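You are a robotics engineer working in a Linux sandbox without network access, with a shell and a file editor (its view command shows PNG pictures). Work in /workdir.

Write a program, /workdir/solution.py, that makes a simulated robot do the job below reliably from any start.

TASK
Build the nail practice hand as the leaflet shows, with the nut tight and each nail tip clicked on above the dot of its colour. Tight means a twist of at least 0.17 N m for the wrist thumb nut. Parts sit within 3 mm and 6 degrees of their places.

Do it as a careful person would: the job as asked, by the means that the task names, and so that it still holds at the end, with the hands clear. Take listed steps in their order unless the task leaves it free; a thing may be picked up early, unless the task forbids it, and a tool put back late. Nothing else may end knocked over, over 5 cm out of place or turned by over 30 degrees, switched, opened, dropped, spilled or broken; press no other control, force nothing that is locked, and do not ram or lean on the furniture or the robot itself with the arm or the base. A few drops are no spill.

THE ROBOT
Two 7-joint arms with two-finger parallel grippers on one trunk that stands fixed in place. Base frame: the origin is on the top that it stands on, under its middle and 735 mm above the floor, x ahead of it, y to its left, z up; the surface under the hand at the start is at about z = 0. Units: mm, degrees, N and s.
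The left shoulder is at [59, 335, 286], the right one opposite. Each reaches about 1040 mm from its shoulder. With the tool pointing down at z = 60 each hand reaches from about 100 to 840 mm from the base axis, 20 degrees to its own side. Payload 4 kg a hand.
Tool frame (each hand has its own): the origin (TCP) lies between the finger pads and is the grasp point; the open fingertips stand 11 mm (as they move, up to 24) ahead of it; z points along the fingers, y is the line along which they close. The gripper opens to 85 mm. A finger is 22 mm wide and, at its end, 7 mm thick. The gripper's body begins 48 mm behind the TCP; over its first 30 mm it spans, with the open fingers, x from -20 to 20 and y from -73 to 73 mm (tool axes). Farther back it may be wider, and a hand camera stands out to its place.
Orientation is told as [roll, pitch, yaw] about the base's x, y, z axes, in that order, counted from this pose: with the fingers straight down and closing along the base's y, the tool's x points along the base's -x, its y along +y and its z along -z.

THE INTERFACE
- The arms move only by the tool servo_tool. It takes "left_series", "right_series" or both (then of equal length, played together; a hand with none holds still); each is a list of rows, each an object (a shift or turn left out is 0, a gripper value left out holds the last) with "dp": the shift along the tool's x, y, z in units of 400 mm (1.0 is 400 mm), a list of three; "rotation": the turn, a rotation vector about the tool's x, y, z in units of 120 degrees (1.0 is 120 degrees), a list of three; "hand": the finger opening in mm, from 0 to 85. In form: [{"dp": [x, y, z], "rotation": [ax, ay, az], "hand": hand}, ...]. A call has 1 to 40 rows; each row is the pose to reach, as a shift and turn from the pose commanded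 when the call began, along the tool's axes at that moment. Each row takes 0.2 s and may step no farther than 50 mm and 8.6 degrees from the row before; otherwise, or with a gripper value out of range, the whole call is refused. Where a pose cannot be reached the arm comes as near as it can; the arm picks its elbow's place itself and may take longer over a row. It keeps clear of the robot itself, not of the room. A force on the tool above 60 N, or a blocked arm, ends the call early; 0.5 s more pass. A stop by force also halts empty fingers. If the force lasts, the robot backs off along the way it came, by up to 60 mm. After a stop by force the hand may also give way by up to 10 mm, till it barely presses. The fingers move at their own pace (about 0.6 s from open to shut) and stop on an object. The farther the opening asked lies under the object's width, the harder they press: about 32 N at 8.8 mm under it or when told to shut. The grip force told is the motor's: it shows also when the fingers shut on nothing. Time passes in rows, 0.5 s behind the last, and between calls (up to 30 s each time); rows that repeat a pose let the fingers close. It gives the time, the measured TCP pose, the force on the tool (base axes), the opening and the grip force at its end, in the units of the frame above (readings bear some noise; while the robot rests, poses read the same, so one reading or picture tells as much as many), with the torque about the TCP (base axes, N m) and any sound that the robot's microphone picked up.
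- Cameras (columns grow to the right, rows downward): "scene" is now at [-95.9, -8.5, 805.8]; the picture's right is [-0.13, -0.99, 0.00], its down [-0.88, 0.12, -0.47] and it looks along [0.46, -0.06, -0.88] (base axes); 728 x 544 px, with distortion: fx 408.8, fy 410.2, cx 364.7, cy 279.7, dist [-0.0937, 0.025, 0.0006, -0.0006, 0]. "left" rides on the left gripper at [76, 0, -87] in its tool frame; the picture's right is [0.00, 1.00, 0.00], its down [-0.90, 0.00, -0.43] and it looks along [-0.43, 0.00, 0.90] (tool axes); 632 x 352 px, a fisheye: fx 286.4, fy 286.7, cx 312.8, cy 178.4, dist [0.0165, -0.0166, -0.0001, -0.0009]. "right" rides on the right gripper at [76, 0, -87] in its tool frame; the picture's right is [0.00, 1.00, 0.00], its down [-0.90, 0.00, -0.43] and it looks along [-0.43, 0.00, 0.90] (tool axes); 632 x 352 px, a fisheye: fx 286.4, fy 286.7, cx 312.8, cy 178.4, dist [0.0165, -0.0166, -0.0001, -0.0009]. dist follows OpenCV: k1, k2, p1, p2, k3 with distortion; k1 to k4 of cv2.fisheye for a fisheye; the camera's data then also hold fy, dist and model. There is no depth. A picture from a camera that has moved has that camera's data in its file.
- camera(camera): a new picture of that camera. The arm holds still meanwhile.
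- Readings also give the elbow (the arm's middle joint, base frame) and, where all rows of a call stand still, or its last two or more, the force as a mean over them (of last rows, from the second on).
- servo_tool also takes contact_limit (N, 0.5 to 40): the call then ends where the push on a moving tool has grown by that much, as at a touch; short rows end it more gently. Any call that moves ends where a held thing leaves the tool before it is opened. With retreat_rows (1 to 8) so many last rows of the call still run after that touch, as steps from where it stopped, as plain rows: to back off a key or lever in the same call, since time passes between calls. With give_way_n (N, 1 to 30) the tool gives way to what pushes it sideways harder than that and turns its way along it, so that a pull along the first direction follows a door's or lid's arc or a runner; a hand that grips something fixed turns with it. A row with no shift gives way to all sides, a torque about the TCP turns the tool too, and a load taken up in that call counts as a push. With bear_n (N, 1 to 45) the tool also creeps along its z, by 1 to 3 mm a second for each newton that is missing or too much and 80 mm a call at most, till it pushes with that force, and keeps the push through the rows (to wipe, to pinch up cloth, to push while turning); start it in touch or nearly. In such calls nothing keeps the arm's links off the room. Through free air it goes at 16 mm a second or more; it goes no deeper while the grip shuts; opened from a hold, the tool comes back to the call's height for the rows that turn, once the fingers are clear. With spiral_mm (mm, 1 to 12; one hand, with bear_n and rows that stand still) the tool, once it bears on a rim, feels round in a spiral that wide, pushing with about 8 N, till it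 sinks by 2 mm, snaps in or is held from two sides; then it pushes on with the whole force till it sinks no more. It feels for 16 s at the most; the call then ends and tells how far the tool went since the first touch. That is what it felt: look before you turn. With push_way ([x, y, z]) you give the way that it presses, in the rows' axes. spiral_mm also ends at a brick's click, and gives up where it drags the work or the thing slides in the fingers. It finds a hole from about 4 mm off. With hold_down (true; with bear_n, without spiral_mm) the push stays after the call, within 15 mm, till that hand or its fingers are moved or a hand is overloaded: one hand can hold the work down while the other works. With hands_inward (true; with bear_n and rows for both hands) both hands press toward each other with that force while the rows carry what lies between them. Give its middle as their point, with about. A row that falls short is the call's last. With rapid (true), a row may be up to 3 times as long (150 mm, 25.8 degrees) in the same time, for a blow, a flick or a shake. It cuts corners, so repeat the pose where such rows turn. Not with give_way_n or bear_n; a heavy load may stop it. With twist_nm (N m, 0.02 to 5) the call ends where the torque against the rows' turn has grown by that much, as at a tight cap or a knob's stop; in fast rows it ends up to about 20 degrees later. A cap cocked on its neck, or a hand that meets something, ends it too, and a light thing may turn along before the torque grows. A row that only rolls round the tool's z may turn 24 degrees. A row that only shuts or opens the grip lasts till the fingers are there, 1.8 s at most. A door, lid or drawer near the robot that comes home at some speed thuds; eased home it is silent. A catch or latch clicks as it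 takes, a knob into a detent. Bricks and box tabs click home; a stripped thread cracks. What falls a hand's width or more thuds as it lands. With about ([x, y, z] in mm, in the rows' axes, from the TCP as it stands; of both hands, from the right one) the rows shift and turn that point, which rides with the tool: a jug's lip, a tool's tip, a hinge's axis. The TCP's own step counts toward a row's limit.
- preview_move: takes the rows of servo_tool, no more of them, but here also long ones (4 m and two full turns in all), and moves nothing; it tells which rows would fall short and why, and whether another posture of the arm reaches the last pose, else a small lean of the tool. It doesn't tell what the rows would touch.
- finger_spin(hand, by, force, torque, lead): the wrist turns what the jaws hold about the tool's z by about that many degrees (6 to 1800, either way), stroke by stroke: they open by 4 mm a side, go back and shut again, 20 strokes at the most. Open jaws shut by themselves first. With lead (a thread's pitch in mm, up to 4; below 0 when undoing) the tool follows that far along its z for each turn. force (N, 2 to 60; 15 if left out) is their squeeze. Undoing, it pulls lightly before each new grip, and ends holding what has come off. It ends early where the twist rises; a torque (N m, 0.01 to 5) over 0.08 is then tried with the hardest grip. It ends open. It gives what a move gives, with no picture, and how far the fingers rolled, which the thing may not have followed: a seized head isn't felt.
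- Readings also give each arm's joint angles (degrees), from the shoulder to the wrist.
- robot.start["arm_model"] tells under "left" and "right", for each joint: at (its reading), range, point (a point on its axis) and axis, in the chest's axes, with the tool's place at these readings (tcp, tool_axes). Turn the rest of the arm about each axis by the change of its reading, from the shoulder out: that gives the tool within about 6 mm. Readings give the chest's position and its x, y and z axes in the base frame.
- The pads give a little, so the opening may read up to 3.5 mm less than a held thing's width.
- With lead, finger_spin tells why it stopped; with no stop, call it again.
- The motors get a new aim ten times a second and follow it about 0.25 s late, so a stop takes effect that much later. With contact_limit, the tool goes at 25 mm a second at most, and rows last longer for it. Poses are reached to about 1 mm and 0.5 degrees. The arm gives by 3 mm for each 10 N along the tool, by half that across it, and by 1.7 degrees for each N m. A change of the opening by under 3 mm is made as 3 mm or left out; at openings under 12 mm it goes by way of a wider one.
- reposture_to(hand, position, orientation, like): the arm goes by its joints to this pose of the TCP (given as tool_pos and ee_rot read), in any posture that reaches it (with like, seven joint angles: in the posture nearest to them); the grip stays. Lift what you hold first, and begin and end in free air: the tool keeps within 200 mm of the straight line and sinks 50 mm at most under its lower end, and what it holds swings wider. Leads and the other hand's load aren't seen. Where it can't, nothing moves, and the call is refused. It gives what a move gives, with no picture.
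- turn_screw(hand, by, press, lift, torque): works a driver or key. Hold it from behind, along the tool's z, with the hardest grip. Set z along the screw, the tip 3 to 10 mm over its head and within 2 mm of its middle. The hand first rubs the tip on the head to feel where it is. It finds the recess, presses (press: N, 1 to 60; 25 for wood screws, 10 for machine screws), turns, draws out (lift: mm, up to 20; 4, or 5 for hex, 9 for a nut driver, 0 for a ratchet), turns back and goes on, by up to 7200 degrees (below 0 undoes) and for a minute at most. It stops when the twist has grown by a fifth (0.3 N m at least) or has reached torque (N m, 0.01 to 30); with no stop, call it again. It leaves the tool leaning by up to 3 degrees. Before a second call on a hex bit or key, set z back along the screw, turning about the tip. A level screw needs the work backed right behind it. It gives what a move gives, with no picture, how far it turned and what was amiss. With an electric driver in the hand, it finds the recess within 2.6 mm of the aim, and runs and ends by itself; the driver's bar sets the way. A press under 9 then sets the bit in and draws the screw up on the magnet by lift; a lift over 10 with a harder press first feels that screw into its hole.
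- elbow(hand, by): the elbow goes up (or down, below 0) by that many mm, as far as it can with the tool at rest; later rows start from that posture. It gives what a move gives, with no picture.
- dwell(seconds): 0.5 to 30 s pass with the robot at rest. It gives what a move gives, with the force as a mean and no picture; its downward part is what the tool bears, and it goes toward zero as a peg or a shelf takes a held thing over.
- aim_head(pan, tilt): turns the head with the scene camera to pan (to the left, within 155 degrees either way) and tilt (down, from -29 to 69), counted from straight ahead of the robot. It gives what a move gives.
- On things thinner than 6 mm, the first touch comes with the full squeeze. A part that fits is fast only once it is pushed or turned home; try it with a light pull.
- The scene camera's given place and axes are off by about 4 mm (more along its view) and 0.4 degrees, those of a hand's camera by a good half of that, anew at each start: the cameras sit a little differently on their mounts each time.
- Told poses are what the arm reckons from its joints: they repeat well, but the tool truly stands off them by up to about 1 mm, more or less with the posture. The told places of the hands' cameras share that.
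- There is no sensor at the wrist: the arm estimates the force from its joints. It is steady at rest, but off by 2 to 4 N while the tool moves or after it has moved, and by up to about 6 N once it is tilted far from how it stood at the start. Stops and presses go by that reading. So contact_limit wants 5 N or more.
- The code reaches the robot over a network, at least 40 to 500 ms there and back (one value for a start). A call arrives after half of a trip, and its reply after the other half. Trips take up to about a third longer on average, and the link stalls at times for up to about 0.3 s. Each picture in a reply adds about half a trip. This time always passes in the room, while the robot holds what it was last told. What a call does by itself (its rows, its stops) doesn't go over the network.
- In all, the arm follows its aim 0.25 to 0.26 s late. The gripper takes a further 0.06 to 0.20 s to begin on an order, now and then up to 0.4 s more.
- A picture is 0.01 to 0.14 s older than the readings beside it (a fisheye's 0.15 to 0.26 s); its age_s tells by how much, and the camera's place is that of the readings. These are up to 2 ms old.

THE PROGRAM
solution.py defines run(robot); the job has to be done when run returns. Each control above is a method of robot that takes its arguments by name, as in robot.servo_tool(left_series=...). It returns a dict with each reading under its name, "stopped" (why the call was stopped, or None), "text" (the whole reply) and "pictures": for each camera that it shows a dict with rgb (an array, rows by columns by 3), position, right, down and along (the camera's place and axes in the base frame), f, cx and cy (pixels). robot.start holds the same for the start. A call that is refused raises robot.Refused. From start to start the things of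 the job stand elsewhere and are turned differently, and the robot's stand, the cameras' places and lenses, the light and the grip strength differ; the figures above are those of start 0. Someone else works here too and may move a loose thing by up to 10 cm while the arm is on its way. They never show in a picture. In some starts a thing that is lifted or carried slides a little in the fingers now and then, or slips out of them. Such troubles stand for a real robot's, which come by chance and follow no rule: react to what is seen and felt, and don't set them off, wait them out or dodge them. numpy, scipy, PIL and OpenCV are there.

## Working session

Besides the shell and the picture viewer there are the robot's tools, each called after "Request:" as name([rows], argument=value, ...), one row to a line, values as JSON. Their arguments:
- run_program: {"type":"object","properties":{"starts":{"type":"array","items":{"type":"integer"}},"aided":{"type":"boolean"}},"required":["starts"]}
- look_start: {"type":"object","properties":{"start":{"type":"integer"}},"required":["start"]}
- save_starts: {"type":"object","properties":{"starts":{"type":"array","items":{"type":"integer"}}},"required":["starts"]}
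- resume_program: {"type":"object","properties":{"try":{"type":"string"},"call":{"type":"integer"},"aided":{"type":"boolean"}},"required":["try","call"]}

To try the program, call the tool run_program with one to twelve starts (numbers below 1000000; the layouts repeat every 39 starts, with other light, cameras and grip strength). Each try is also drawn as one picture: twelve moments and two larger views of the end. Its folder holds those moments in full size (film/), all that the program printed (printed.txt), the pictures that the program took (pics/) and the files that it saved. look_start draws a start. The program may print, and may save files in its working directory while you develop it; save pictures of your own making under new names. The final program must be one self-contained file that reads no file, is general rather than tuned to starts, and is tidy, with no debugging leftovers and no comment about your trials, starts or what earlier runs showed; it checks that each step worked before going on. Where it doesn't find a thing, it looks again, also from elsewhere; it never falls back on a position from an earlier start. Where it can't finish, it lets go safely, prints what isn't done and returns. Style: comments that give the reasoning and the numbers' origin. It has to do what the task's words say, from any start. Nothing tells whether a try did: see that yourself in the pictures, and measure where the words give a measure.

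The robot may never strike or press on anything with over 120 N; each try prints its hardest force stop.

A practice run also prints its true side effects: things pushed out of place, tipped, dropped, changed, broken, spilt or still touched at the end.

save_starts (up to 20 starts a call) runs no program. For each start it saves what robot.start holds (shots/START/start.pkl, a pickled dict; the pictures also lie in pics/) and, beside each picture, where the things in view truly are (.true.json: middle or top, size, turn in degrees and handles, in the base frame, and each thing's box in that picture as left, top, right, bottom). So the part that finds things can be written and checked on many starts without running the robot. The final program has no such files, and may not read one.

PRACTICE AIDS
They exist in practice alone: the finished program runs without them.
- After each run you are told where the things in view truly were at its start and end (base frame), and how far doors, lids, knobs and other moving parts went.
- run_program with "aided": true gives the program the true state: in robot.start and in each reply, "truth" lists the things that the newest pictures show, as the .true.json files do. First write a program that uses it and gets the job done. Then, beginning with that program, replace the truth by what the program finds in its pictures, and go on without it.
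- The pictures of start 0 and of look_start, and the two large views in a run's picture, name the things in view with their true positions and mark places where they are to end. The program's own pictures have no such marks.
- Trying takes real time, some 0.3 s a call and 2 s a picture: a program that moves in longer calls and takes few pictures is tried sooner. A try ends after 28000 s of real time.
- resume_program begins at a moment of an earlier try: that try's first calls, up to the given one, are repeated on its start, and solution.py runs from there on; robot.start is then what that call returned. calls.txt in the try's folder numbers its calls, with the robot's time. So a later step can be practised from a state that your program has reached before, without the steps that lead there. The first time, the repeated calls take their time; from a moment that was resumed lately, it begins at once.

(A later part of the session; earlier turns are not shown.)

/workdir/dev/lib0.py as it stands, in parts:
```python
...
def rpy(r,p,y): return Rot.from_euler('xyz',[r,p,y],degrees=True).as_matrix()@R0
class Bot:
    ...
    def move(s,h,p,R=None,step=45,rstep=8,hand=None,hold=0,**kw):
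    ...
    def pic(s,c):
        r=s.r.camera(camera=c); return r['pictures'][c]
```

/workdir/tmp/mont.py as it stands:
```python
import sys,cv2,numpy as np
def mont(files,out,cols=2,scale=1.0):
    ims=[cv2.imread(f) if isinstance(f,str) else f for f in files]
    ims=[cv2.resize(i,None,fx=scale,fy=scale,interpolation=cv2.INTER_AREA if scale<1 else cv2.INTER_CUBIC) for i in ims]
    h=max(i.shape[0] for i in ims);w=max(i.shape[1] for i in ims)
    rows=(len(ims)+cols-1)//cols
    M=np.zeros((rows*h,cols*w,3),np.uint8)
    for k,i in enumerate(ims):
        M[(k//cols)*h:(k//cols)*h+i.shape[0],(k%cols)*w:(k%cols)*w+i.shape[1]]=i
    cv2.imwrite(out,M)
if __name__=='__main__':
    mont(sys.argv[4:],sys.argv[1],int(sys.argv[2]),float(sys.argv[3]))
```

Request:
run_program(starts=[1], aided=true)

```text
start 1: the program ran to its end; ended at 26 s after 26 calls; force stops 0; side effects: none; picture: runs/004_start1/film.png
truly, at the start (base frame, mm): practice hand rest middle [335.0, 223.0, 31.0], turned -87.0 degrees; palm piece middle [419.0, 439.0, 16.0], turned -93.0 degrees; practice thumb middle [402.0, -134.0, 12.0], turned -90.0 degrees; practice finger middle [411.0, 13.0, 12.0], turned -90.0 degrees; practice long finger middle [418.0, -85.0, 12.0], turned -90.0 degrees; practice finger middle [390.0, -197.0, 12.0], turned -72.0 degrees; practice little finger middle [404.0, -36.0, 12.0], turned -90.0 degrees; hand back piece middle [425.0, 569.0, 10.0], turned -93.0 degrees; red nail tip middle [294.0, -15.0, 8.0], turned 106.0 degrees; white nail tip middle [247.0, -231.0, 4.0], turned 59.0 degrees; pink nail tip middle [281.0, -85.0, 8.0], turned -10.0 degrees; purple nail tip middle [232.0, 34.0, 4.0], turned 27.0 degrees; teal nail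 tip middle [310.0, -258.0, 4.0], turned 178.0 degrees; wrist thumb nut middle [318.0, 626.0, 11.0], turned 116.0 degrees; practice hand leaflet middle [652.0, 290.0, 133.0], turned -91.0 degrees; finger parts tray middle [385.0, -85.0, 5.0], turned -90.0 degrees
truly, at the end (base frame, mm): practice hand rest middle [335.0, 223.0, 31.0], turned -87.0 degrees; palm piece middle [419.0, 439.0, 16.0], turned -93.0 degrees; practice thumb middle [402.0, -134.0, 12.0], turned -90.0 degrees; practice finger middle [411.0, 13.0, 12.0], turned -90.0 degrees; practice long finger middle [418.0, -85.0, 12.0], turned -90.0 degrees; practice finger middle [390.0, -197.0, 12.0], turned -72.0 degrees; practice little finger middle [404.0, -36.0, 12.0], turned -90.0 degrees; hand back piece middle [425.0, 569.0, 10.0], turned -93.0 degrees; red nail tip middle [294.0, -15.0, 8.0], turned 106.0 degrees; white nail tip middle [247.0, -231.0, 4.0], turned 59.0 degrees; pink nail tip middle [281.0, -85.0, 8.0], turned -10.0 degrees; purple nail tip middle [232.0, 34.0, 4.0], turned 27.0 degrees; teal nail tip middle [310.0, -258.0, 4.0], turned 178.0 degrees; wrist thumb nut middle [318.0, 626.0, 11.0], turned 116.0 degrees; finger parts tray middle [385.0, -85.0, 5.0], turned -90.0 degrees; palm parts tray middle [390.0, 507.0, 5.0], turned -93.0 degrees
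truly, parts that move: card reader cancel key slides from 0 (shut) to 2 (open) mm: -0 at the start, -0 to -0 on the way, -0 at the end; card reader enter key slides from 0 (shut) to 2 (open) mm: -0 at the start, -0 to -0 on the way, -0 at the end
t: 0.8
left_tool_pos: [410.6, 204.5, 300.3]
left_ee_rot: [0.0, -0.1, -0.2]
left_contact_force: [0.3, 0.2, -0.6]
left_ft_torque: [0.04, -0.14, -0.05]
left_opening: 85.2
left_gripper_force: 0.0
left_joint angles: [-12.0, 13.2, -39.2, 96.0, 8.7, 73.8, 151.3]
left_elbow: [149.0, 356.0, 696.0]
right_tool_pos: [479.8, -253.6, 263.8]
right_ee_rot: [0.0, 0.1, 0.1]
right_contact_force: [0.1, 0.0, 0.2]
right_ft_torque: [-0.01, 0.01, 0.0]
right_opening: 85.2
right_gripper_force: 0.0
right_joint angles: [-25.4, 27.4, -53.6, 91.0, 22.7, 73.3, 148.3]
right_elbow: [227.0, -418.0, 662.2]
left joints allow a turn about the tool's z of: [80.0, -340.0]
chest position: [-0.0, -0.2, 285.8]
chest axes: [[1.0, 0.0, 0.0], [0.0, 1.0, 0.0], [0.0, 0.0, 1.0]]
head pan, tilt: [10.2, 64.1]
['stopped', 'text', 't', 'left_tool_pos', 'left_ee_rot', 'left_contact_force', 'left_ft_torque', 'left_opening', 'left_gripper_force', 'left_joint angles', 'left_elbow', 'right_tool_pos', 'right_ee_rot', 'right_contact_force', 'right_ft_torque', 'right_opening', 'right_gripper_force', 'right_joint angles', 'right_elbow', "left joints allow a turn about the tool's z of", 'chest position', 'chest axes', 'head pan, tilt', 'truth', 'pictures']
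[]
t: 25.8
left_tool_pos: [346.6, 625.1, 52.8]
left_ee_rot: [-0.1, 0.0, 0.0]
left_contact_force: [-0.1, -0.4, 0.2]
left_ft_torque: [0.11, -0.11, -0.01]
left_opening: 85.2
left_gripper_force: 0.0
left_joint angles: [-83.3, 53.4, -60.5, 110.9, 59.1, 54.4, 172.6]
left_elbow: [91.0, 663.0, 540.9]
right_tool_pos: [317.2, -49.8, 42.9]
right_ee_rot: [-0.1, 0.1, 0.0]
right_contact_force: [-2.0, -0.3, 0.4]
right_ft_torque: [0.24, -0.27, -0.06]
right_opening: 85.2
right_gripper_force: 0.1
right_joint angles: [22.3, 40.6, -35.8, 117.6, 41.5, 35.0, 93.1]
right_elbow: [313.2, -233.1, 608.1]
right joints allow a turn about the tool's z of: [360.0, -110.0]
chest position: [-0.0, -0.2, 285.8]
chest axes: [[1.0, 0.0, 0.0], [0.0, 1.0, 0.0], [0.0, 0.0, 1.0]]
head pan, tilt: [10.2, 64.1]
```

```bash
cd /workdir; ls -R runs/004_start1 | head -80; cat runs/004_start1/calls.txt | cut -c1-200| head -30; python3 tmp/mont.py tmp/m1.png 3 1.0 $(ls runs/004_start1/pics/*left.png | sed -n 2,7p)
```

```text
runs/004_start1:
calls.txt
film
film.png
pics
printed.txt
solution.py

runs/004_start1/film:
00_0s.png
01_0s.png
02_6s.png
03_6s.png
04_11s.png
05_11s.png
06_16s.png
07_16s.png
08_24s.png
09_24s.png
10_26s.png
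11_26s.png

runs/004_start1/pics:
000_left.json
000_left.png
000_right.json
000_right.png
000_scene.json
000_scene.png
003_left.json
003_left.png
005_left.json
005_left.png
008_left.json
008_left.png
010_left.json
010_left.png
012_left.json
012_left.png
015_left.json
015_left.png
018_left.json
018_left.png
021_left.json
021_left.png
023_left.json
023_left.png
025_left.json
025_left.png
028_right.json
028_right.png
030_right.json
030_right.png
1 0.8 s servo_tool
2 2.7 s servo_tool
3 2.8 s camera
4 4.2 s servo_tool
5 4.3 s camera
6 5.7 s servo_tool
7 5.8 s camera
8 7.8 s servo_tool
9 7.9 s camera
10 9.2 s servo_tool
11 9.4 s camera
12 10.7 s servo_tool
13 10.9 s camera
14 12.8 s servo_tool
15 14.2 s servo_tool
16 14.4 s camera
17 16.3 s servo_tool
18 16.5 s camera
19 18.5 s servo_tool
20 18.7 s camera
21 20.8 s servo_tool
22 20.9 s camera
23 23.6 s servo_tool
24 23.8 s camera
25 25.8 s servo_tool
26 26.0 s camera
```

View /workdir/tmp/m1.png

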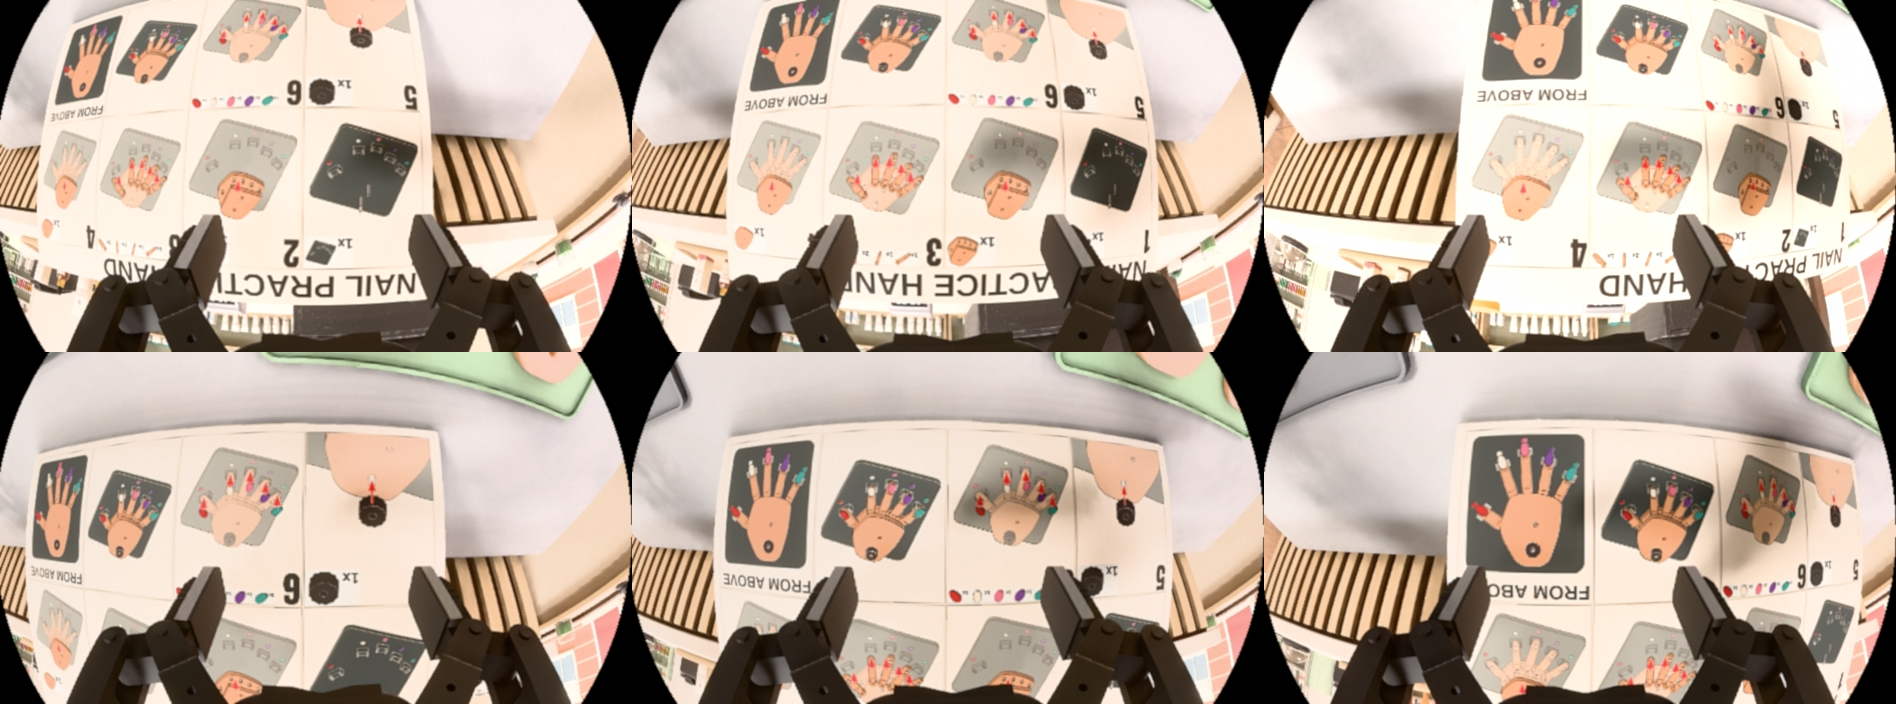

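```bash
cd /workdir; python3 tmp/mont.py tmp/m1.png 2 1.5 runs/004_start1/pics/{018,021,023,025}_left.png runs/004_start1/pics/{028,030}_right.png
python3 -c "
import cv2,numpy as np,sys
sys.path.insert(0,'tmp')
from mont import mont
a=cv2.imread('runs/004_start1/pics/005_left.png')[::-1,::-1][40:260,100:560]
b=cv2.imread('runs/004_start1/pics/012_left.png')[::-1,::-1][90:290,90:550]
mont([a.copy(),b.copy()],'tmp/m2.png',1,3.5)
"
```

```text
(no output)
```

View /workdir/tmp/m1.png

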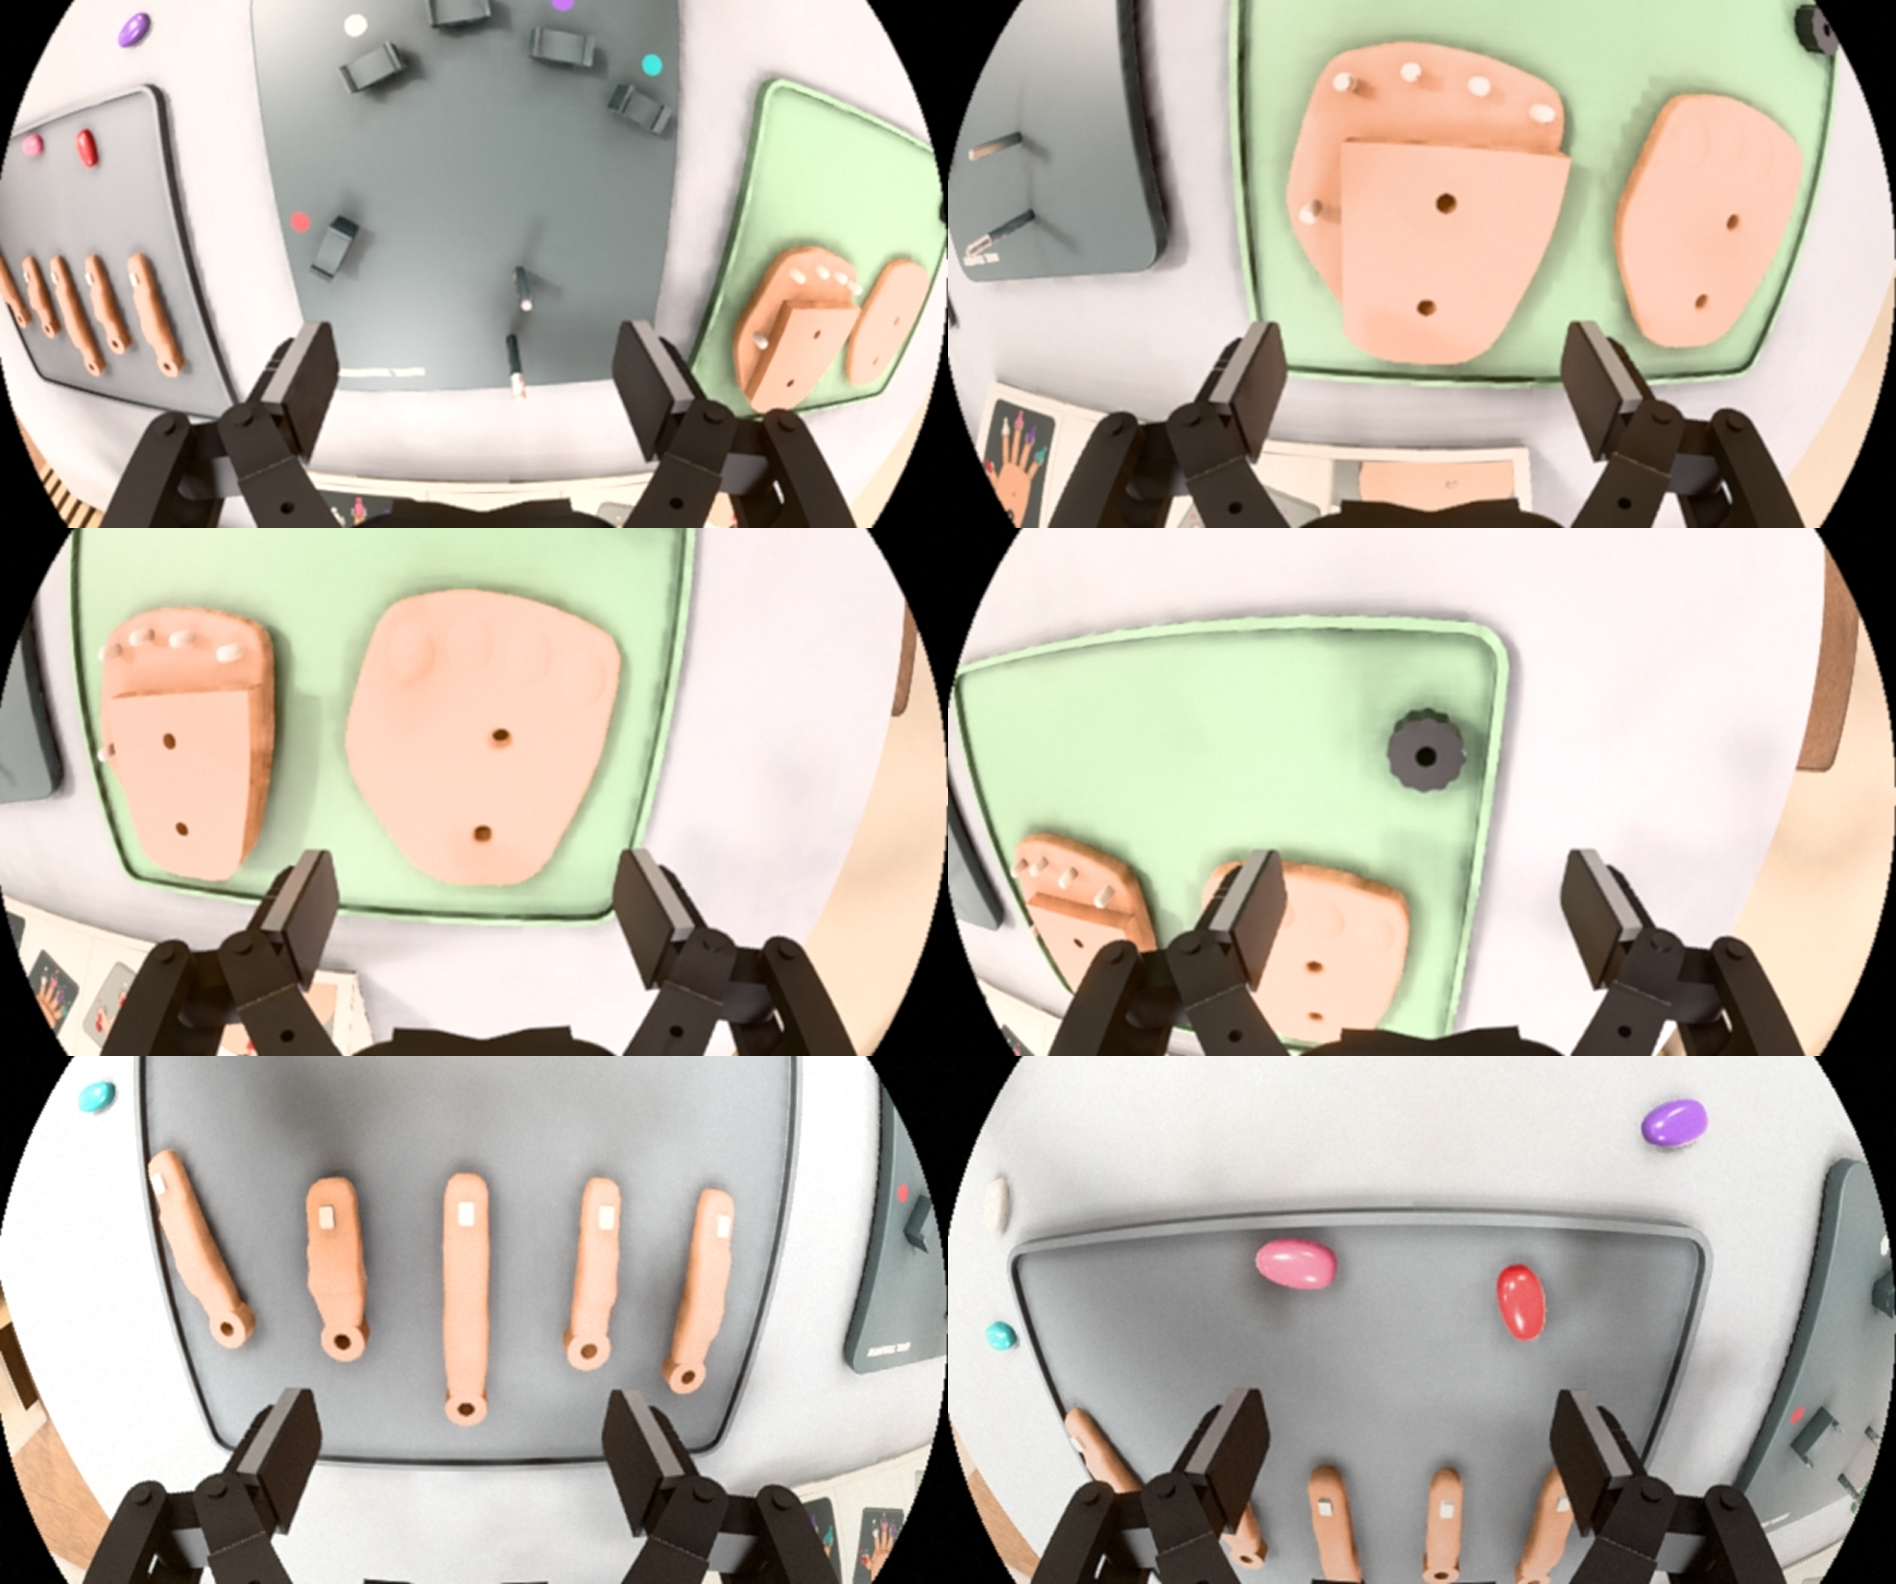

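View /workdir/tmp/m2.png

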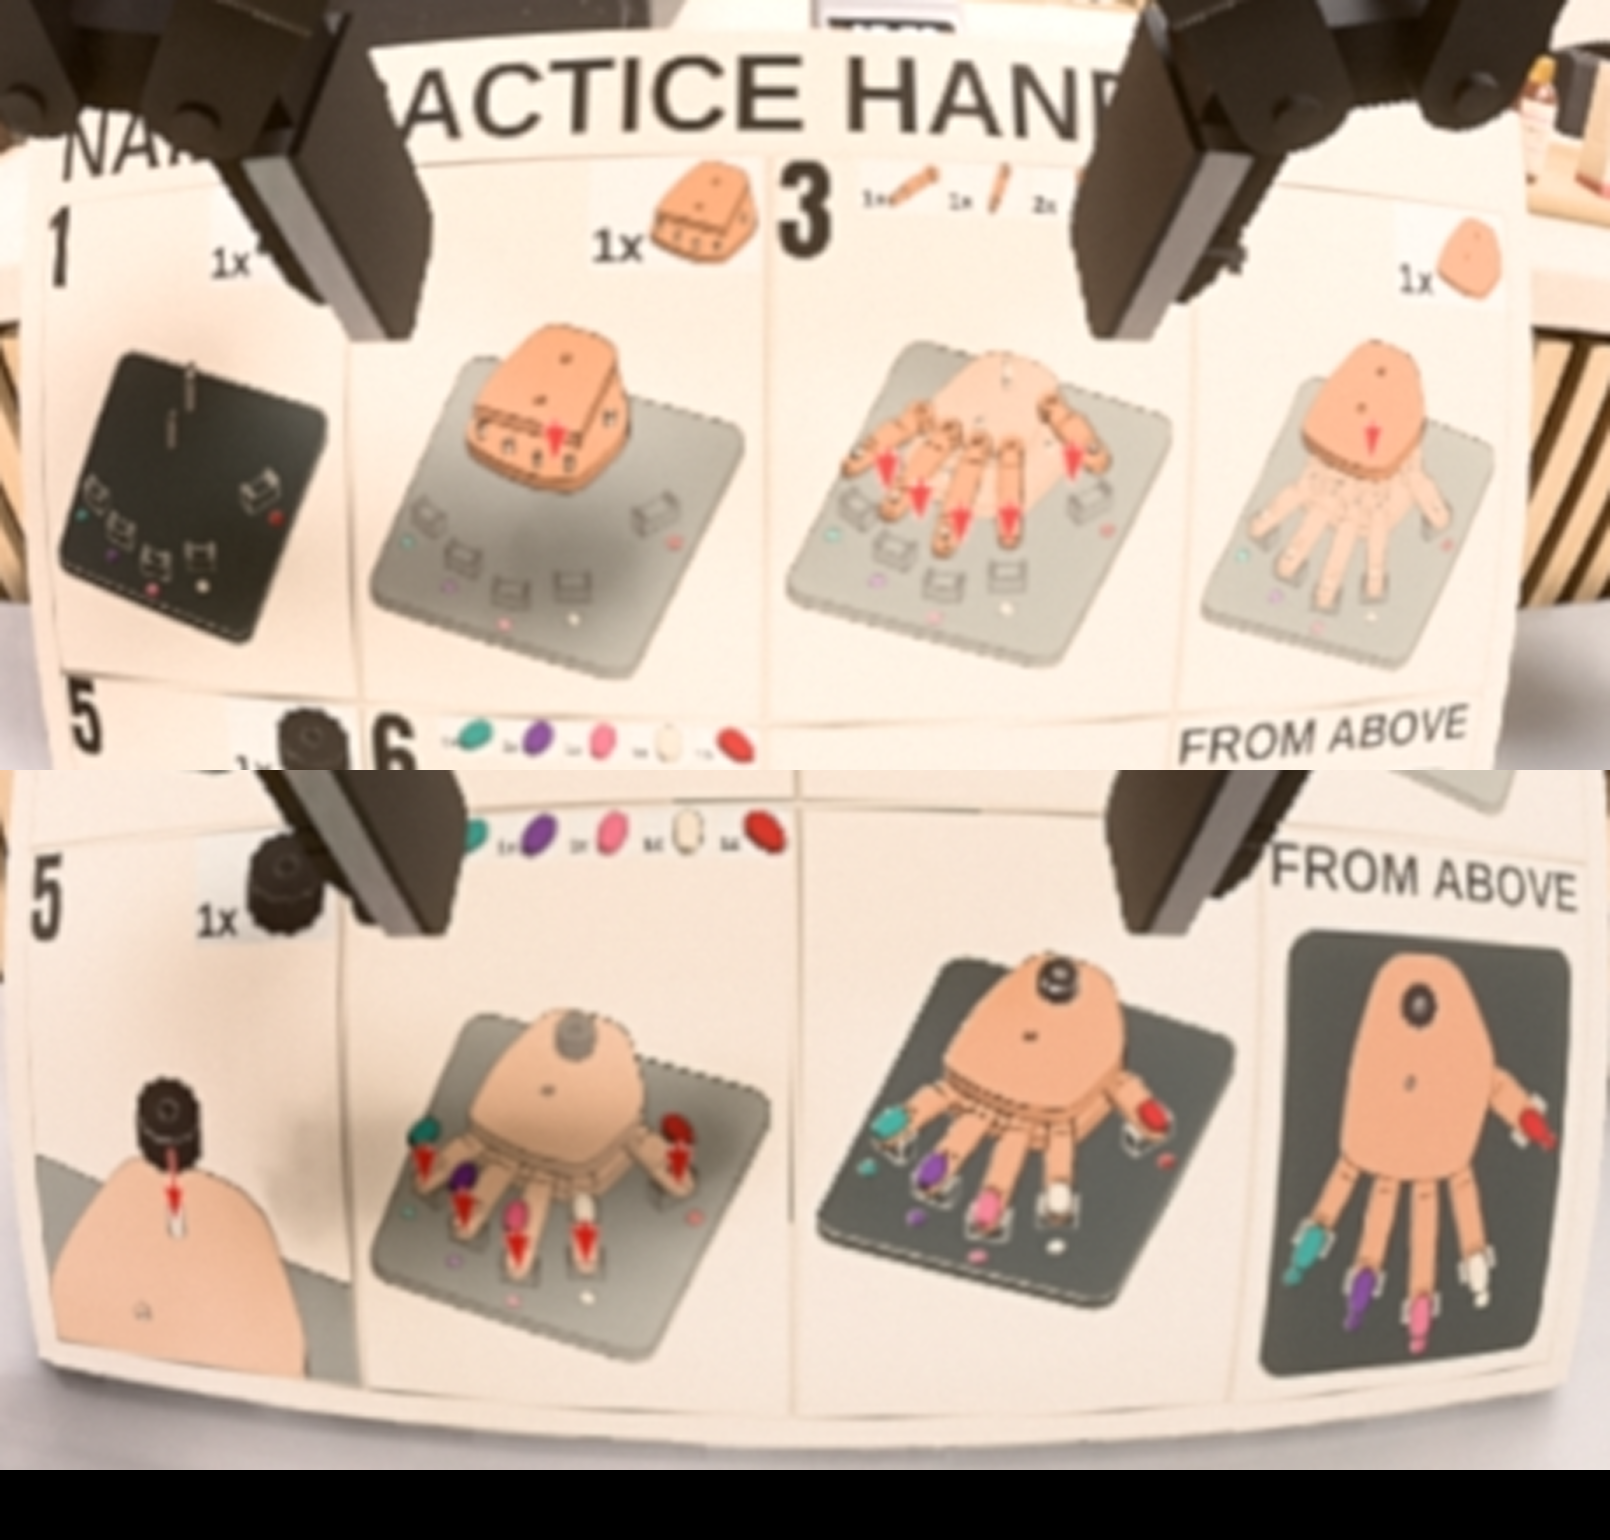

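```bash
cd /workdir; python3 -c "
import json,pickle,collections
D=collections.defaultdict(collections.Counter)
for s in range(26):
    for c in ['scene','left','right']:
        for t in json.load(open(f'shots/{s}/pics/000_{c}.true.json'))['things']:
            if 'size' in t: D[t['name']][(tuple(t['size']),tuple(t['foot_top_z']))]+=1
    st=pickle.load(open(f'shots/{s}/start.pkl','rb'))
    p=st['pictures']
    print(s,[ (p[c]['rgb'].shape[:2],p[c]['f'],p[c]['model']) for c in p], p['left']['dist'],p['left']['age_s'])
for k,v in D.items(): print(k,dict(v))
"
cat > dev/m2.py <<'E'
def run(robot):
    b=Bot(robot)
    log=[]
    def aim(h,tgt,dist,yaw,pitch=0):
        R=rpy(0,pitch,yaw)
        al=R@np.array([-0.43,0,0.9])
        c=np.array(tgt,float)-al*dist
        p=c-R@np.array([76,0,-87.])
        b.move(h,p,R,hold=2)
        P=b.pic(h); log.append((h,tgt,dist,yaw,pitch,{k:v for k,v in b.last.items() if k not in('text','pictures')},P))
    b.move('left',[411,204,200])
    for yaw in (0,60,120,180-1,-0.1,-60):
        if yaw==-0.1: b.move('left',b.cmd['left'][0],rpy(0,0,90)); continue
        aim('left',[335,223,10],230,yaw,0 if yaw not in(0,179) else 20)
    for yaw in (0,90):
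        aim('left',[400,223,30],170,yaw)
        aim('left',[270,223,10],160,yaw)
    aim('left',[419,439,20],170,90)
    aim('left',[419,439,20],150,0,20)
    aim('left',[419,439,20],150,0,-15)
    aim('left',[419,439,20],150,-90,0)
    aim('left',[425,569,16],150,-90,0)
    aim('left',[425,569,16],150,0,20)
    aim('left',[425,569,16],150,90,0)
    aim('left',[318,626,16],125,90,0)
    aim('left',[318,626,16],135,0,-20)
    b.move('left',[400,400,250],rpy(0,0,0))
    for yaw,pitch in ((0,20),(90,0),(-90,0),(90,-25),(0,-25)):
        aim('right',[405,-85,12],150,yaw,pitch)
    for yaw,pitch in ((0,20),(90,0),(-90,0),(100,-25),(10,-25)):
        aim('right',[294,-15,8],135,yaw,pitch)
    pickle.dump(log,open('log.pkl','wb'))
E
cat dev/lib0.py dev/m2.py > solution.py
```

```text
0 [((544, 728), 408.8, 'radial'), ((352, 632), 286.4, 'fisheye'), ((352, 632), 286.4, 'fisheye')] [ 0.0165 -0.0166 -0.0001 -0.0009] 0.189
1 [((544, 728), 393.1, 'radial'), ((352, 632), 286.4, 'fisheye'), ((352, 632), 286.4, 'fisheye')] [ 0.0165 -0.0166 -0.0001 -0.0009] 0.176
2 [((544, 728), 392.1, 'radial'), ((352, 632), 286.4, 'fisheye'), ((352, 632), 286.4, 'fisheye')] [ 0.0165 -0.0166 -0.0001 -0.0009] 0.224
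3 [((544, 728), 316.7, 'radial'), ((352, 632), 286.4, 'fisheye'), ((352, 632), 286.4, 'fisheye')] [ 0.0165 -0.0166 -0.0001 -0.0009] 0.235
4 [((544, 728), 381.2, 'radial'), ((352, 632), 286.4, 'fisheye'), ((352, 632), 286.4, 'fisheye')] [ 0.0165 -0.0166 -0.0001 -0.0009] 0.224
5 [((544, 728), 394.4, 'radial'), ((352, 632), 286.4, 'fisheye'), ((352, 632), 286.4, 'fisheye')] [ 0.0165 -0.0166 -0.0001 -0.0009] 0.181
6 [((544, 728), 424.0, 'radial'), ((352, 632), 286.4, 'fisheye'), ((352, 632), 286.4, 'fisheye')] [ 0.0165 -0.0166 -0.0001 -0.0009] 0.252
7 [((544, 728), 368.0, 'radial'), ((352, 632), 286.4, 'fisheye'), ((352, 632), 286.4, 'fisheye')] [ 0.0165 -0.0166 -0.0001 -0.0009] 0.198
8 [((544, 728), 350.8, 'radial'), ((352, 632), 286.4, 'fisheye'), ((352, 632), 286.4, 'fisheye')] [ 0.0165 -0.0166 -0.0001 -0.0009] 0.213
9 [((544, 728), 318.5, 'radial'), ((352, 632), 286.4, 'fisheye'), ((352, 632), 286.4, 'fisheye')] [ 0.0165 -0.0166 -0.0001 -0.0009] 0.214
10 [((544, 728), 390.8, 'radial'), ((352, 632), 286.4, 'fisheye'), ((352, 632), 286.4, 'fisheye')] [ 0.0165 -0.0166 -0.0001 -0.0009] 0.193
11 [((544, 728), 409.6, 'radial'), ((352, 632), 286.4, 'fisheye'), ((352, 632), 286.4, 'fisheye')] [ 0.0165 -0.0166 -0.0001 -0.0009] 0.233
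12 [((544, 728), 318.8, 'radial'), ((352, 632), 286.4, 'fisheye'), ((352, 632), 286.4, 'fisheye')] [ 0.0165 -0.0166 -0.0001 -0.0009] 0.222
13 [((544, 728), 426.7, 'radial'), ((352, 632), 286.4, 'fisheye'), ((352, 632), 286.4, 'fisheye')] [ 0.0165 -0.0166 -0.0001 -0.0009] 0.225
14 [((544, 728), 321.2, 'radial'), ((352, 632), 286.4, 'fisheye'), ((352, 632), 286.4, 'fisheye')] [ 0.0165 -0.0166 -0.0001 -0.0009] 0.167
15 [((544, 728), 314.8, 'radial'), ((352, 632), 286.4, 'fisheye'), ((352, 632), 286.4, 'fisheye')] [ 0.0165 -0.0166 -0.0001 -0.0009] 0.182
16 [((544, 728), 350.3, 'radial'), ((352, 632), 286.4, 'fisheye'), ((352, 632), 286.4, 'fisheye')] [ 0.0165 -0.0166 -0.0001 -0.0009] 0.217
17 [((544, 728), 373.3, 'radial'), ((352, 632), 286.4, 'fisheye'), ((352, 632), 286.4, 'fisheye')] [ 0.0165 -0.0166 -0.0001 -0.0009] 0.228
18 [((544, 728), 384.1, 'radial'), ((352, 632), 286.4, 'fisheye'), ((352, 632), 286.4, 'fisheye')] [ 0.0165 -0.0166 -0.0001 -0.0009] 0.169
19 [((544, 728), 314.1, 'radial'), ((352, 632), 286.4, 'fisheye'), ((352, 632), 286.4, 'fisheye')] [ 0.0165 -0.0166 -0.0001 -0.0009] 0.177
20 [((544, 728), 371.6, 'radial'), ((352, 632), 286.4, 'fisheye'), ((352, 632), 286.4, 'fisheye')] [ 0.0165 -0.0166 -0.0001 -0.0009] 0.194
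21 [((544, 728), 322.1, 'radial'), ((352, 632), 286.4, 'fisheye'), ((352, 632), 286.4, 'fisheye')] [ 0.0165 -0.0166 -0.0001 -0.0009] 0.203
22 [((544, 728), 334.3, 'radial'), ((352, 632), 286.4, 'fisheye'), ((352, 632), 286.4, 'fisheye')] [ 0.0165 -0.0166 -0.0001 -0.0009] 0.197
23 [((544, 728), 401.0, 'radial'), ((352, 632), 286.4, 'fisheye'), ((352, 632), 286.4, 'fisheye')] [ 0.0165 -0.0166 -0.0001 -0.0009] 0.192
24 [((544, 728), 403.7, 'radial'), ((352, 632), 286.4, 'fisheye'), ((352, 632), 286.4, 'fisheye')] [ 0.0165 -0.0166 -0.0001 -0.0009] 0.191
25 [((544, 728), 308.4, 'radial'), ((352, 632), 286.4, 'fisheye'), ((352, 632), 286.4, 'fisheye')] [ 0.0165 -0.0166 -0.0001 -0.0009] 0.227
practice hand rest {((196.0, 232.0, 62.0), (0.0, 62.0)): 78}
palm piece {((99.0, 118.0, 24.0), (4.0, 28.0)): 78}
practice thumb {((22.0, 71.0, 16.0), (4.0, 20.0)): 72, ((22.0, 71.0, 16.0), (0.0, 16.0)): 6}
practice finger {((18.0, 89.0, 16.0), (4.0, 20.0)): 129, ((18.0, 89.0, 16.0), (0.0, 16.0)): 27}
practice long finger {((18.0, 103.0, 16.0), (4.0, 20.0)): 75, ((18.0, 103.0, 16.0), (0.0, 16.0)): 3}
practice little finger {((18.0, 75.0, 16.0), (4.0, 20.0)): 75, ((18.0, 75.0, 16.0), (0.0, 16.0)): 3}
hand back piece {((99.0, 118.0, 12.0), (4.0, 16.0)): 78}
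red nail tip {((14.0, 24.0, 8.0), (4.0, 12.0)): 57, ((14.0, 24.0, 8.0), (0.0, 8.0)): 21}
white nail tip {((14.0, 24.0, 8.0), (0.0, 8.0)): 33, ((14.0, 24.0, 8.0), (4.0, 12.0)): 45}
pink nail tip {((14.0, 24.0, 8.0), (4.0, 12.0)): 66, ((14.0, 24.0, 8.0), (0.0, 8.0)): 12}
purple nail tip {((14.0, 24.0, 8.0), (0.0, 8.0)): 33, ((14.0, 24.0, 8.0), (4.0, 12.0)): 45}
teal nail tip {((14.0, 24.0, 8.0), (0.0, 8.0)): 42, ((14.0, 24.0, 8.0), (4.0, 12.0)): 36}
wrist thumb nut {((25.0, 25.0, 14.0), (4.0, 18.0)): 48, ((25.0, 25.0, 14.0), (0.0, 14.0)): 30}
practice hand leaflet {((420.0, 193.0, 265.0), (0.0, 265.0)): 78}
finger parts tray {((280.0, 240.0, 9.0), (0.0, 9.0)): 63}
payment card {((86.0, 54.0, 1.0), (185.0, 186.0)): 3}
```

Request:
run_program(starts=[1], aided=true)

```text
start 1: the program ran to its end; ended at 106 s after 59 calls; force stops 0; side effects: none; picture: runs/005_start1/film.png
truly, at the start (base frame, mm): practice hand rest middle [335.0, 223.0, 31.0], turned -87.0 degrees; palm piece middle [419.0, 439.0, 16.0], turned -93.0 degrees; practice thumb middle [402.0, -134.0, 12.0], turned -90.0 degrees; practice finger middle [411.0, 13.0, 12.0], turned -90.0 degrees; practice long finger middle [418.0, -85.0, 12.0], turned -90.0 degrees; practice finger middle [390.0, -197.0, 12.0], turned -72.0 degrees; practice little finger middle [404.0, -36.0, 12.0], turned -90.0 degrees; hand back piece middle [425.0, 569.0, 10.0], turned -93.0 degrees; red nail tip middle [294.0, -15.0, 8.0], turned 106.0 degrees; white nail tip middle [247.0, -231.0, 4.0], turned 59.0 degrees; pink nail tip middle [281.0, -85.0, 8.0], turned -10.0 degrees; purple nail tip middle [232.0, 34.0, 4.0], turned 27.0 degrees; teal nail tip middle [310.0, -258.0, 4.0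], turned 178.0 degrees; wrist thumb nut middle [318.0, 626.0, 11.0], turned 116.0 degrees; practice hand leaflet middle [652.0, 290.0, 133.0], turned -91.0 degrees; finger parts tray middle [385.0, -85.0, 5.0], turned -90.0 degrees
truly, at the end (base frame, mm): practice hand rest middle [335.0, 223.0, 31.0], turned -87.0 degrees; palm piece middle [419.0, 439.0, 16.0], turned -93.0 degrees; practice thumb middle [402.0, -134.0, 12.0], turned -90.0 degrees; practice finger middle [411.0, 13.0, 12.0], turned -90.0 degrees; practice long finger middle [418.0, -85.0, 12.0], turned -90.0 degrees; practice finger middle [390.0, -197.0, 12.0], turned -72.0 degrees; practice little finger middle [404.0, -36.0, 12.0], turned -90.0 degrees; hand back piece middle [425.0, 569.0, 10.0], turned -93.0 degrees; red nail tip middle [294.0, -15.0, 8.0], turned 106.0 degrees; pink nail tip middle [281.0, -85.0, 8.0], turned -10.0 degrees; purple nail tip middle [232.0, 34.0, 4.0], turned 27.0 degrees; teal nail tip middle [310.0, -258.0, 4.0], turned 178.0 degrees; wrist thumb nut middle [318.0, 626.0, 11.0], turned 116.0 degrees; finger parts tray middle [385.0, -85.0, 5.0], turned -90.0 degrees; palm parts tray middle [390.0, 507.0, 5.0], turned -93.0 degrees; practice hand leaflet middle [652.0, 290.0, 133.0], turned -91.0 degrees
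STOP left None [402.9 223.   96. ] [404.5 216.9  95.1]
STOP left None [425.  557.5  64. ] [413.1 434.7  68.8]
```

```bash
cd /workdir; ls runs/005_start1; cat > dev/geo.py <<'E'
import numpy as np, cv2, pickle, sys
from scipy.spatial.transform import Rotation as Rot
sys.path.insert(0,'/workdir/tmp')
from mont import mont
class Cam:
    def __init__(s,P,cal=None):
        s.P=P; s.rgb=P['rgb']; s.c=np.array(P['position'],float)
        M=np.array([P['right'],P['down'],P['along']],float).T
        u,_,v=np.linalg.svd(M); s.R=u@v
        if cal is not None:
            s.c=s.c+s.R@cal[:3]; s.R=s.R@Rot.from_rotvec(cal[3:6],degrees=True).as_matrix()
        s.fx,s.fy,s.cx,s.cy,s.k=P['f'],P['fy'],P['cx'],P['cy'],np.array(P['dist'])
        if cal is not None and len(cal)>6:
            s.fx*=1+cal[6]; s.fy*=1+cal[6]
        if cal is not None and len(cal)>7:
            s.cx+=cal[7]; s.cy+=cal[8]; s.k=s.k+[cal[9],0,0,0]
    def proj(s,X):
        q=(np.asarray(X,float)-s.c)@s.R
        if s.P['model']=='fisheye':
            r=np.hypot(q[...,0],q[...,1])+1e-9; th=np.arctan2(r,q[...,2]); t2=th*th; k=s.k
            d=th*(1+t2*(k[0]+t2*(k[1]+t2*(k[2]+t2*k[3]))))/r
            return np.stack([s.fx*q[...,0]*d+s.cx,s.fy*q[...,1]*d+s.cy],-1)
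        x=q[...,0]/q[...,2];y=q[...,1]/q[...,2];r2=x*x+y*y;k=s.k
        g=1+r2*(k[0]+r2*(k[1]+r2*k[4]))
        return np.stack([s.fx*(x*g+2*k[2]*x*y+k[3]*(r2+2*x*x))+s.cx,s.fy*(y*g+k[2]*(r2+2*y*y)+2*k[3]*x*y)+s.cy],-1)
    def ray(s,uv):
        uv=np.asarray(uv,float); x=(uv[...,0]-s.cx)/s.fx;y=(uv[...,1]-s.cy)/s.fy
        d=np.hypot(x,y)+1e-12; th=d.copy();k=s.k
        for _ in range(8):
            t2=th*th; th=d/(1+t2*(k[0]+t2*(k[1]+t2*(k[2]+t2*k[3]))))
        q=np.stack([x/d*np.sin(th),y/d*np.sin(th),np.cos(th)],-1)
        return q@s.R.T
    def hit(s,uv,z):
        r=s.ray(uv); return s.c+r*((z-s.c[2])/r[...,2])[...,None]
    def ortho(s,c,yaw,z,w,h,res):
        # picture: right=local x, up=local y
        a=np.radians(yaw); ex=np.array([np.cos(a),np.sin(a),0]);ey=np.array([-np.sin(a),np.cos(a),0])
        xs=(np.arange(int(w/res))+.5)*res-w/2; ys=h/2-(np.arange(int(h/res))+.5)*res
        X=np.array([c[0],c[1],z])+xs[None,:,None]*ex+ys[:,None,None]*ey
        uv=s.proj(X).astype(np.float32)
        return cv2.remap(s.rgb,uv[...,0],uv[...,1],cv2.INTER_CUBIC)
def grid(im,w,h,res,step=10,x0=0,y0=0):
    im=im.copy()
    for x in np.arange(np.ceil((x0-w/2)/step)*step,x0+w/2,step):
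        u=int(round((x-x0+w/2)/res-.5)); im[::3,u:u+1]=(0,0,255); cv2.putText(im,str(int(x)),(u+2,12),0,.4,(0,0,255),1)
    for y in np.arange(np.ceil((y0-h/2)/step)*step,y0+h/2,step):
        v=int(round((h/2-y+y0)/res-.5)); im[v:v+1,::3]=(0,0,255); cv2.putText(im,str(int(y)),(2,v-2),0,.4,(0,0,255),1)
    return im
def bgr(i): return np.ascontiguousarray(i[...,::-1])
E
python3 -c "
import sys;sys.path.insert(0,'dev')
from geo import *
L=pickle.load(open('runs/005_start1/log.pkl','rb'))
for i,l in enumerate(L): print(i,l[:5],l[5][l[0]+'_joint angles'])
mont([bgr(l[6]['rgb']) for l in L[:9]],'tmp/m1.png',3,1)
"
```

```text
calls.txt
film
film.png
log.pkl
pics
printed.txt
solution.py
0 ('left', [335, 223, 10], 230, 0, 20) [-9.8, 34.0, -35.7, 108.1, 12.4, 62.5, 148.1]
1 ('left', [335, 223, 10], 230, 60, 0) [8.2, 16.0, -20.5, 128.6, 9.0, 36.5, 84.6]
2 ('left', [335, 223, 10], 230, 120, 0) [18.5, 17.1, -6.1, 125.4, 2.6, 37.6, 33.6]
3 ('left', [335, 223, 10], 230, 179, 20) [-29.8, 31.9, -86.3, 145.1, 74.8, 48.1, -109.0]
4 ('left', [335, 223, 10], 230, -60, 0) [-28.2, 77.1, -112.5, 128.1, 64.4, 99.3, 138.5]
5 ('left', [400, 223, 30], 170, 0, 0) [-27.5, 74.8, -97.0, 116.7, 72.2, 89.9, 93.3]
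6 ('left', [270, 223, 10], 160, 0, 0) [-23.7, 70.4, -95.8, 140.6, 72.8, 78.4, 63.8]
7 ('left', [400, 223, 30], 170, 90, 0) [-30.6, 60.8, -84.6, 119.2, 66.0, 72.1, 6.4]
8 ('left', [270, 223, 10], 160, 90, 0) [-25.6, 56.7, -84.8, 142.1, 71.4, 61.3, -20.3]
9 ('left', [419, 439, 20], 170, 90, 0) [-63.4, 67.0, -87.1, 115.9, 70.0, 77.9, 40.0]
10 ('left', [419, 439, 20], 150, 0, 20) [-49.4, 78.1, -84.3, 92.2, 64.8, 99.0, 138.0]
11 ('left', [419, 439, 20], 150, 0, -15) [-69.6, 74.9, -93.9, 131.4, 89.5, 76.2, 116.0]
12 ('left', [419, 439, 20], 150, -90, 0) [-56.6, 102.0, -120.7, 122.1, 87.7, 117.3, 175.5]
13 ('left', [425, 569, 16], 150, -90, 0) [-57.2, 101.9, -120.6, 122.6, 87.5, 117.5, 175.4]
14 ('left', [425, 569, 16], 150, 0, 20) [-58.2, 79.7, -83.3, 80.8, 71.0, 103.9, 157.9]
15 ('left', [425, 569, 16], 150, 90, 0) [-75.6, 68.6, -79.8, 104.3, 71.1, 75.5, 65.3]
16 ('left', [318, 626, 16], 125, 90, 0) [-93.9, 70.8, -80.1, 111.5, 75.1, 74.2, 75.9]
17 ('left', [318, 626, 16], 135, 0, -20) [-108.6, 79.9, -91.2, 125.5, 87.1, 66.2, 161.7]
18 ('right', [405, -85, 12], 150, 0, 20) [3.5, 57.4, -43.9, 85.2, 26.0, 67.4, 128.9]
19 ('right', [405, -85, 12], 150, 90, 0) [-4.0, 63.3, -73.8, 106.8, 67.3, 68.5, 175.4]
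20 ('right', [405, -85, 12], 150, -90, 0) [8.4, 41.8, -38.1, 109.7, 38.0, 42.0, 21.2]
21 ('right', [405, -85, 12], 150, 90, -25) [-26.4, 94.1, -103.3, 121.1, 88.6, 78.6, 175.4]
22 ('right', [405, -85, 12], 150, 0, -25) [3.0, 77.2, -88.4, 128.7, 99.8, 97.3, 48.9]
23 ('right', [294, -15, 8], 135, 0, 20) [2.9, 91.5, -96.9, 96.8, 70.9, 93.4, 78.3]
24 ('right', [294, -15, 8], 135, 90, 0) [12.3, 87.2, -97.7, 112.1, 84.6, 96.0, 145.1]
25 ('right', [294, -15, 8], 135, -90, 0) [6.7, 76.5, -87.9, 117.3, 78.8, 82.1, -33.0]
26 ('right', [294, -15, 8], 135, 100, -25) [6.2, 43.5, -42.1, 129.8, 60.7, 6.1, -176.6]
27 ('right', [294, -15, 8], 135, 10, -25) [97.2, 38.8, 37.9, 133.1, -62.3, 1.7, -176.5]
```

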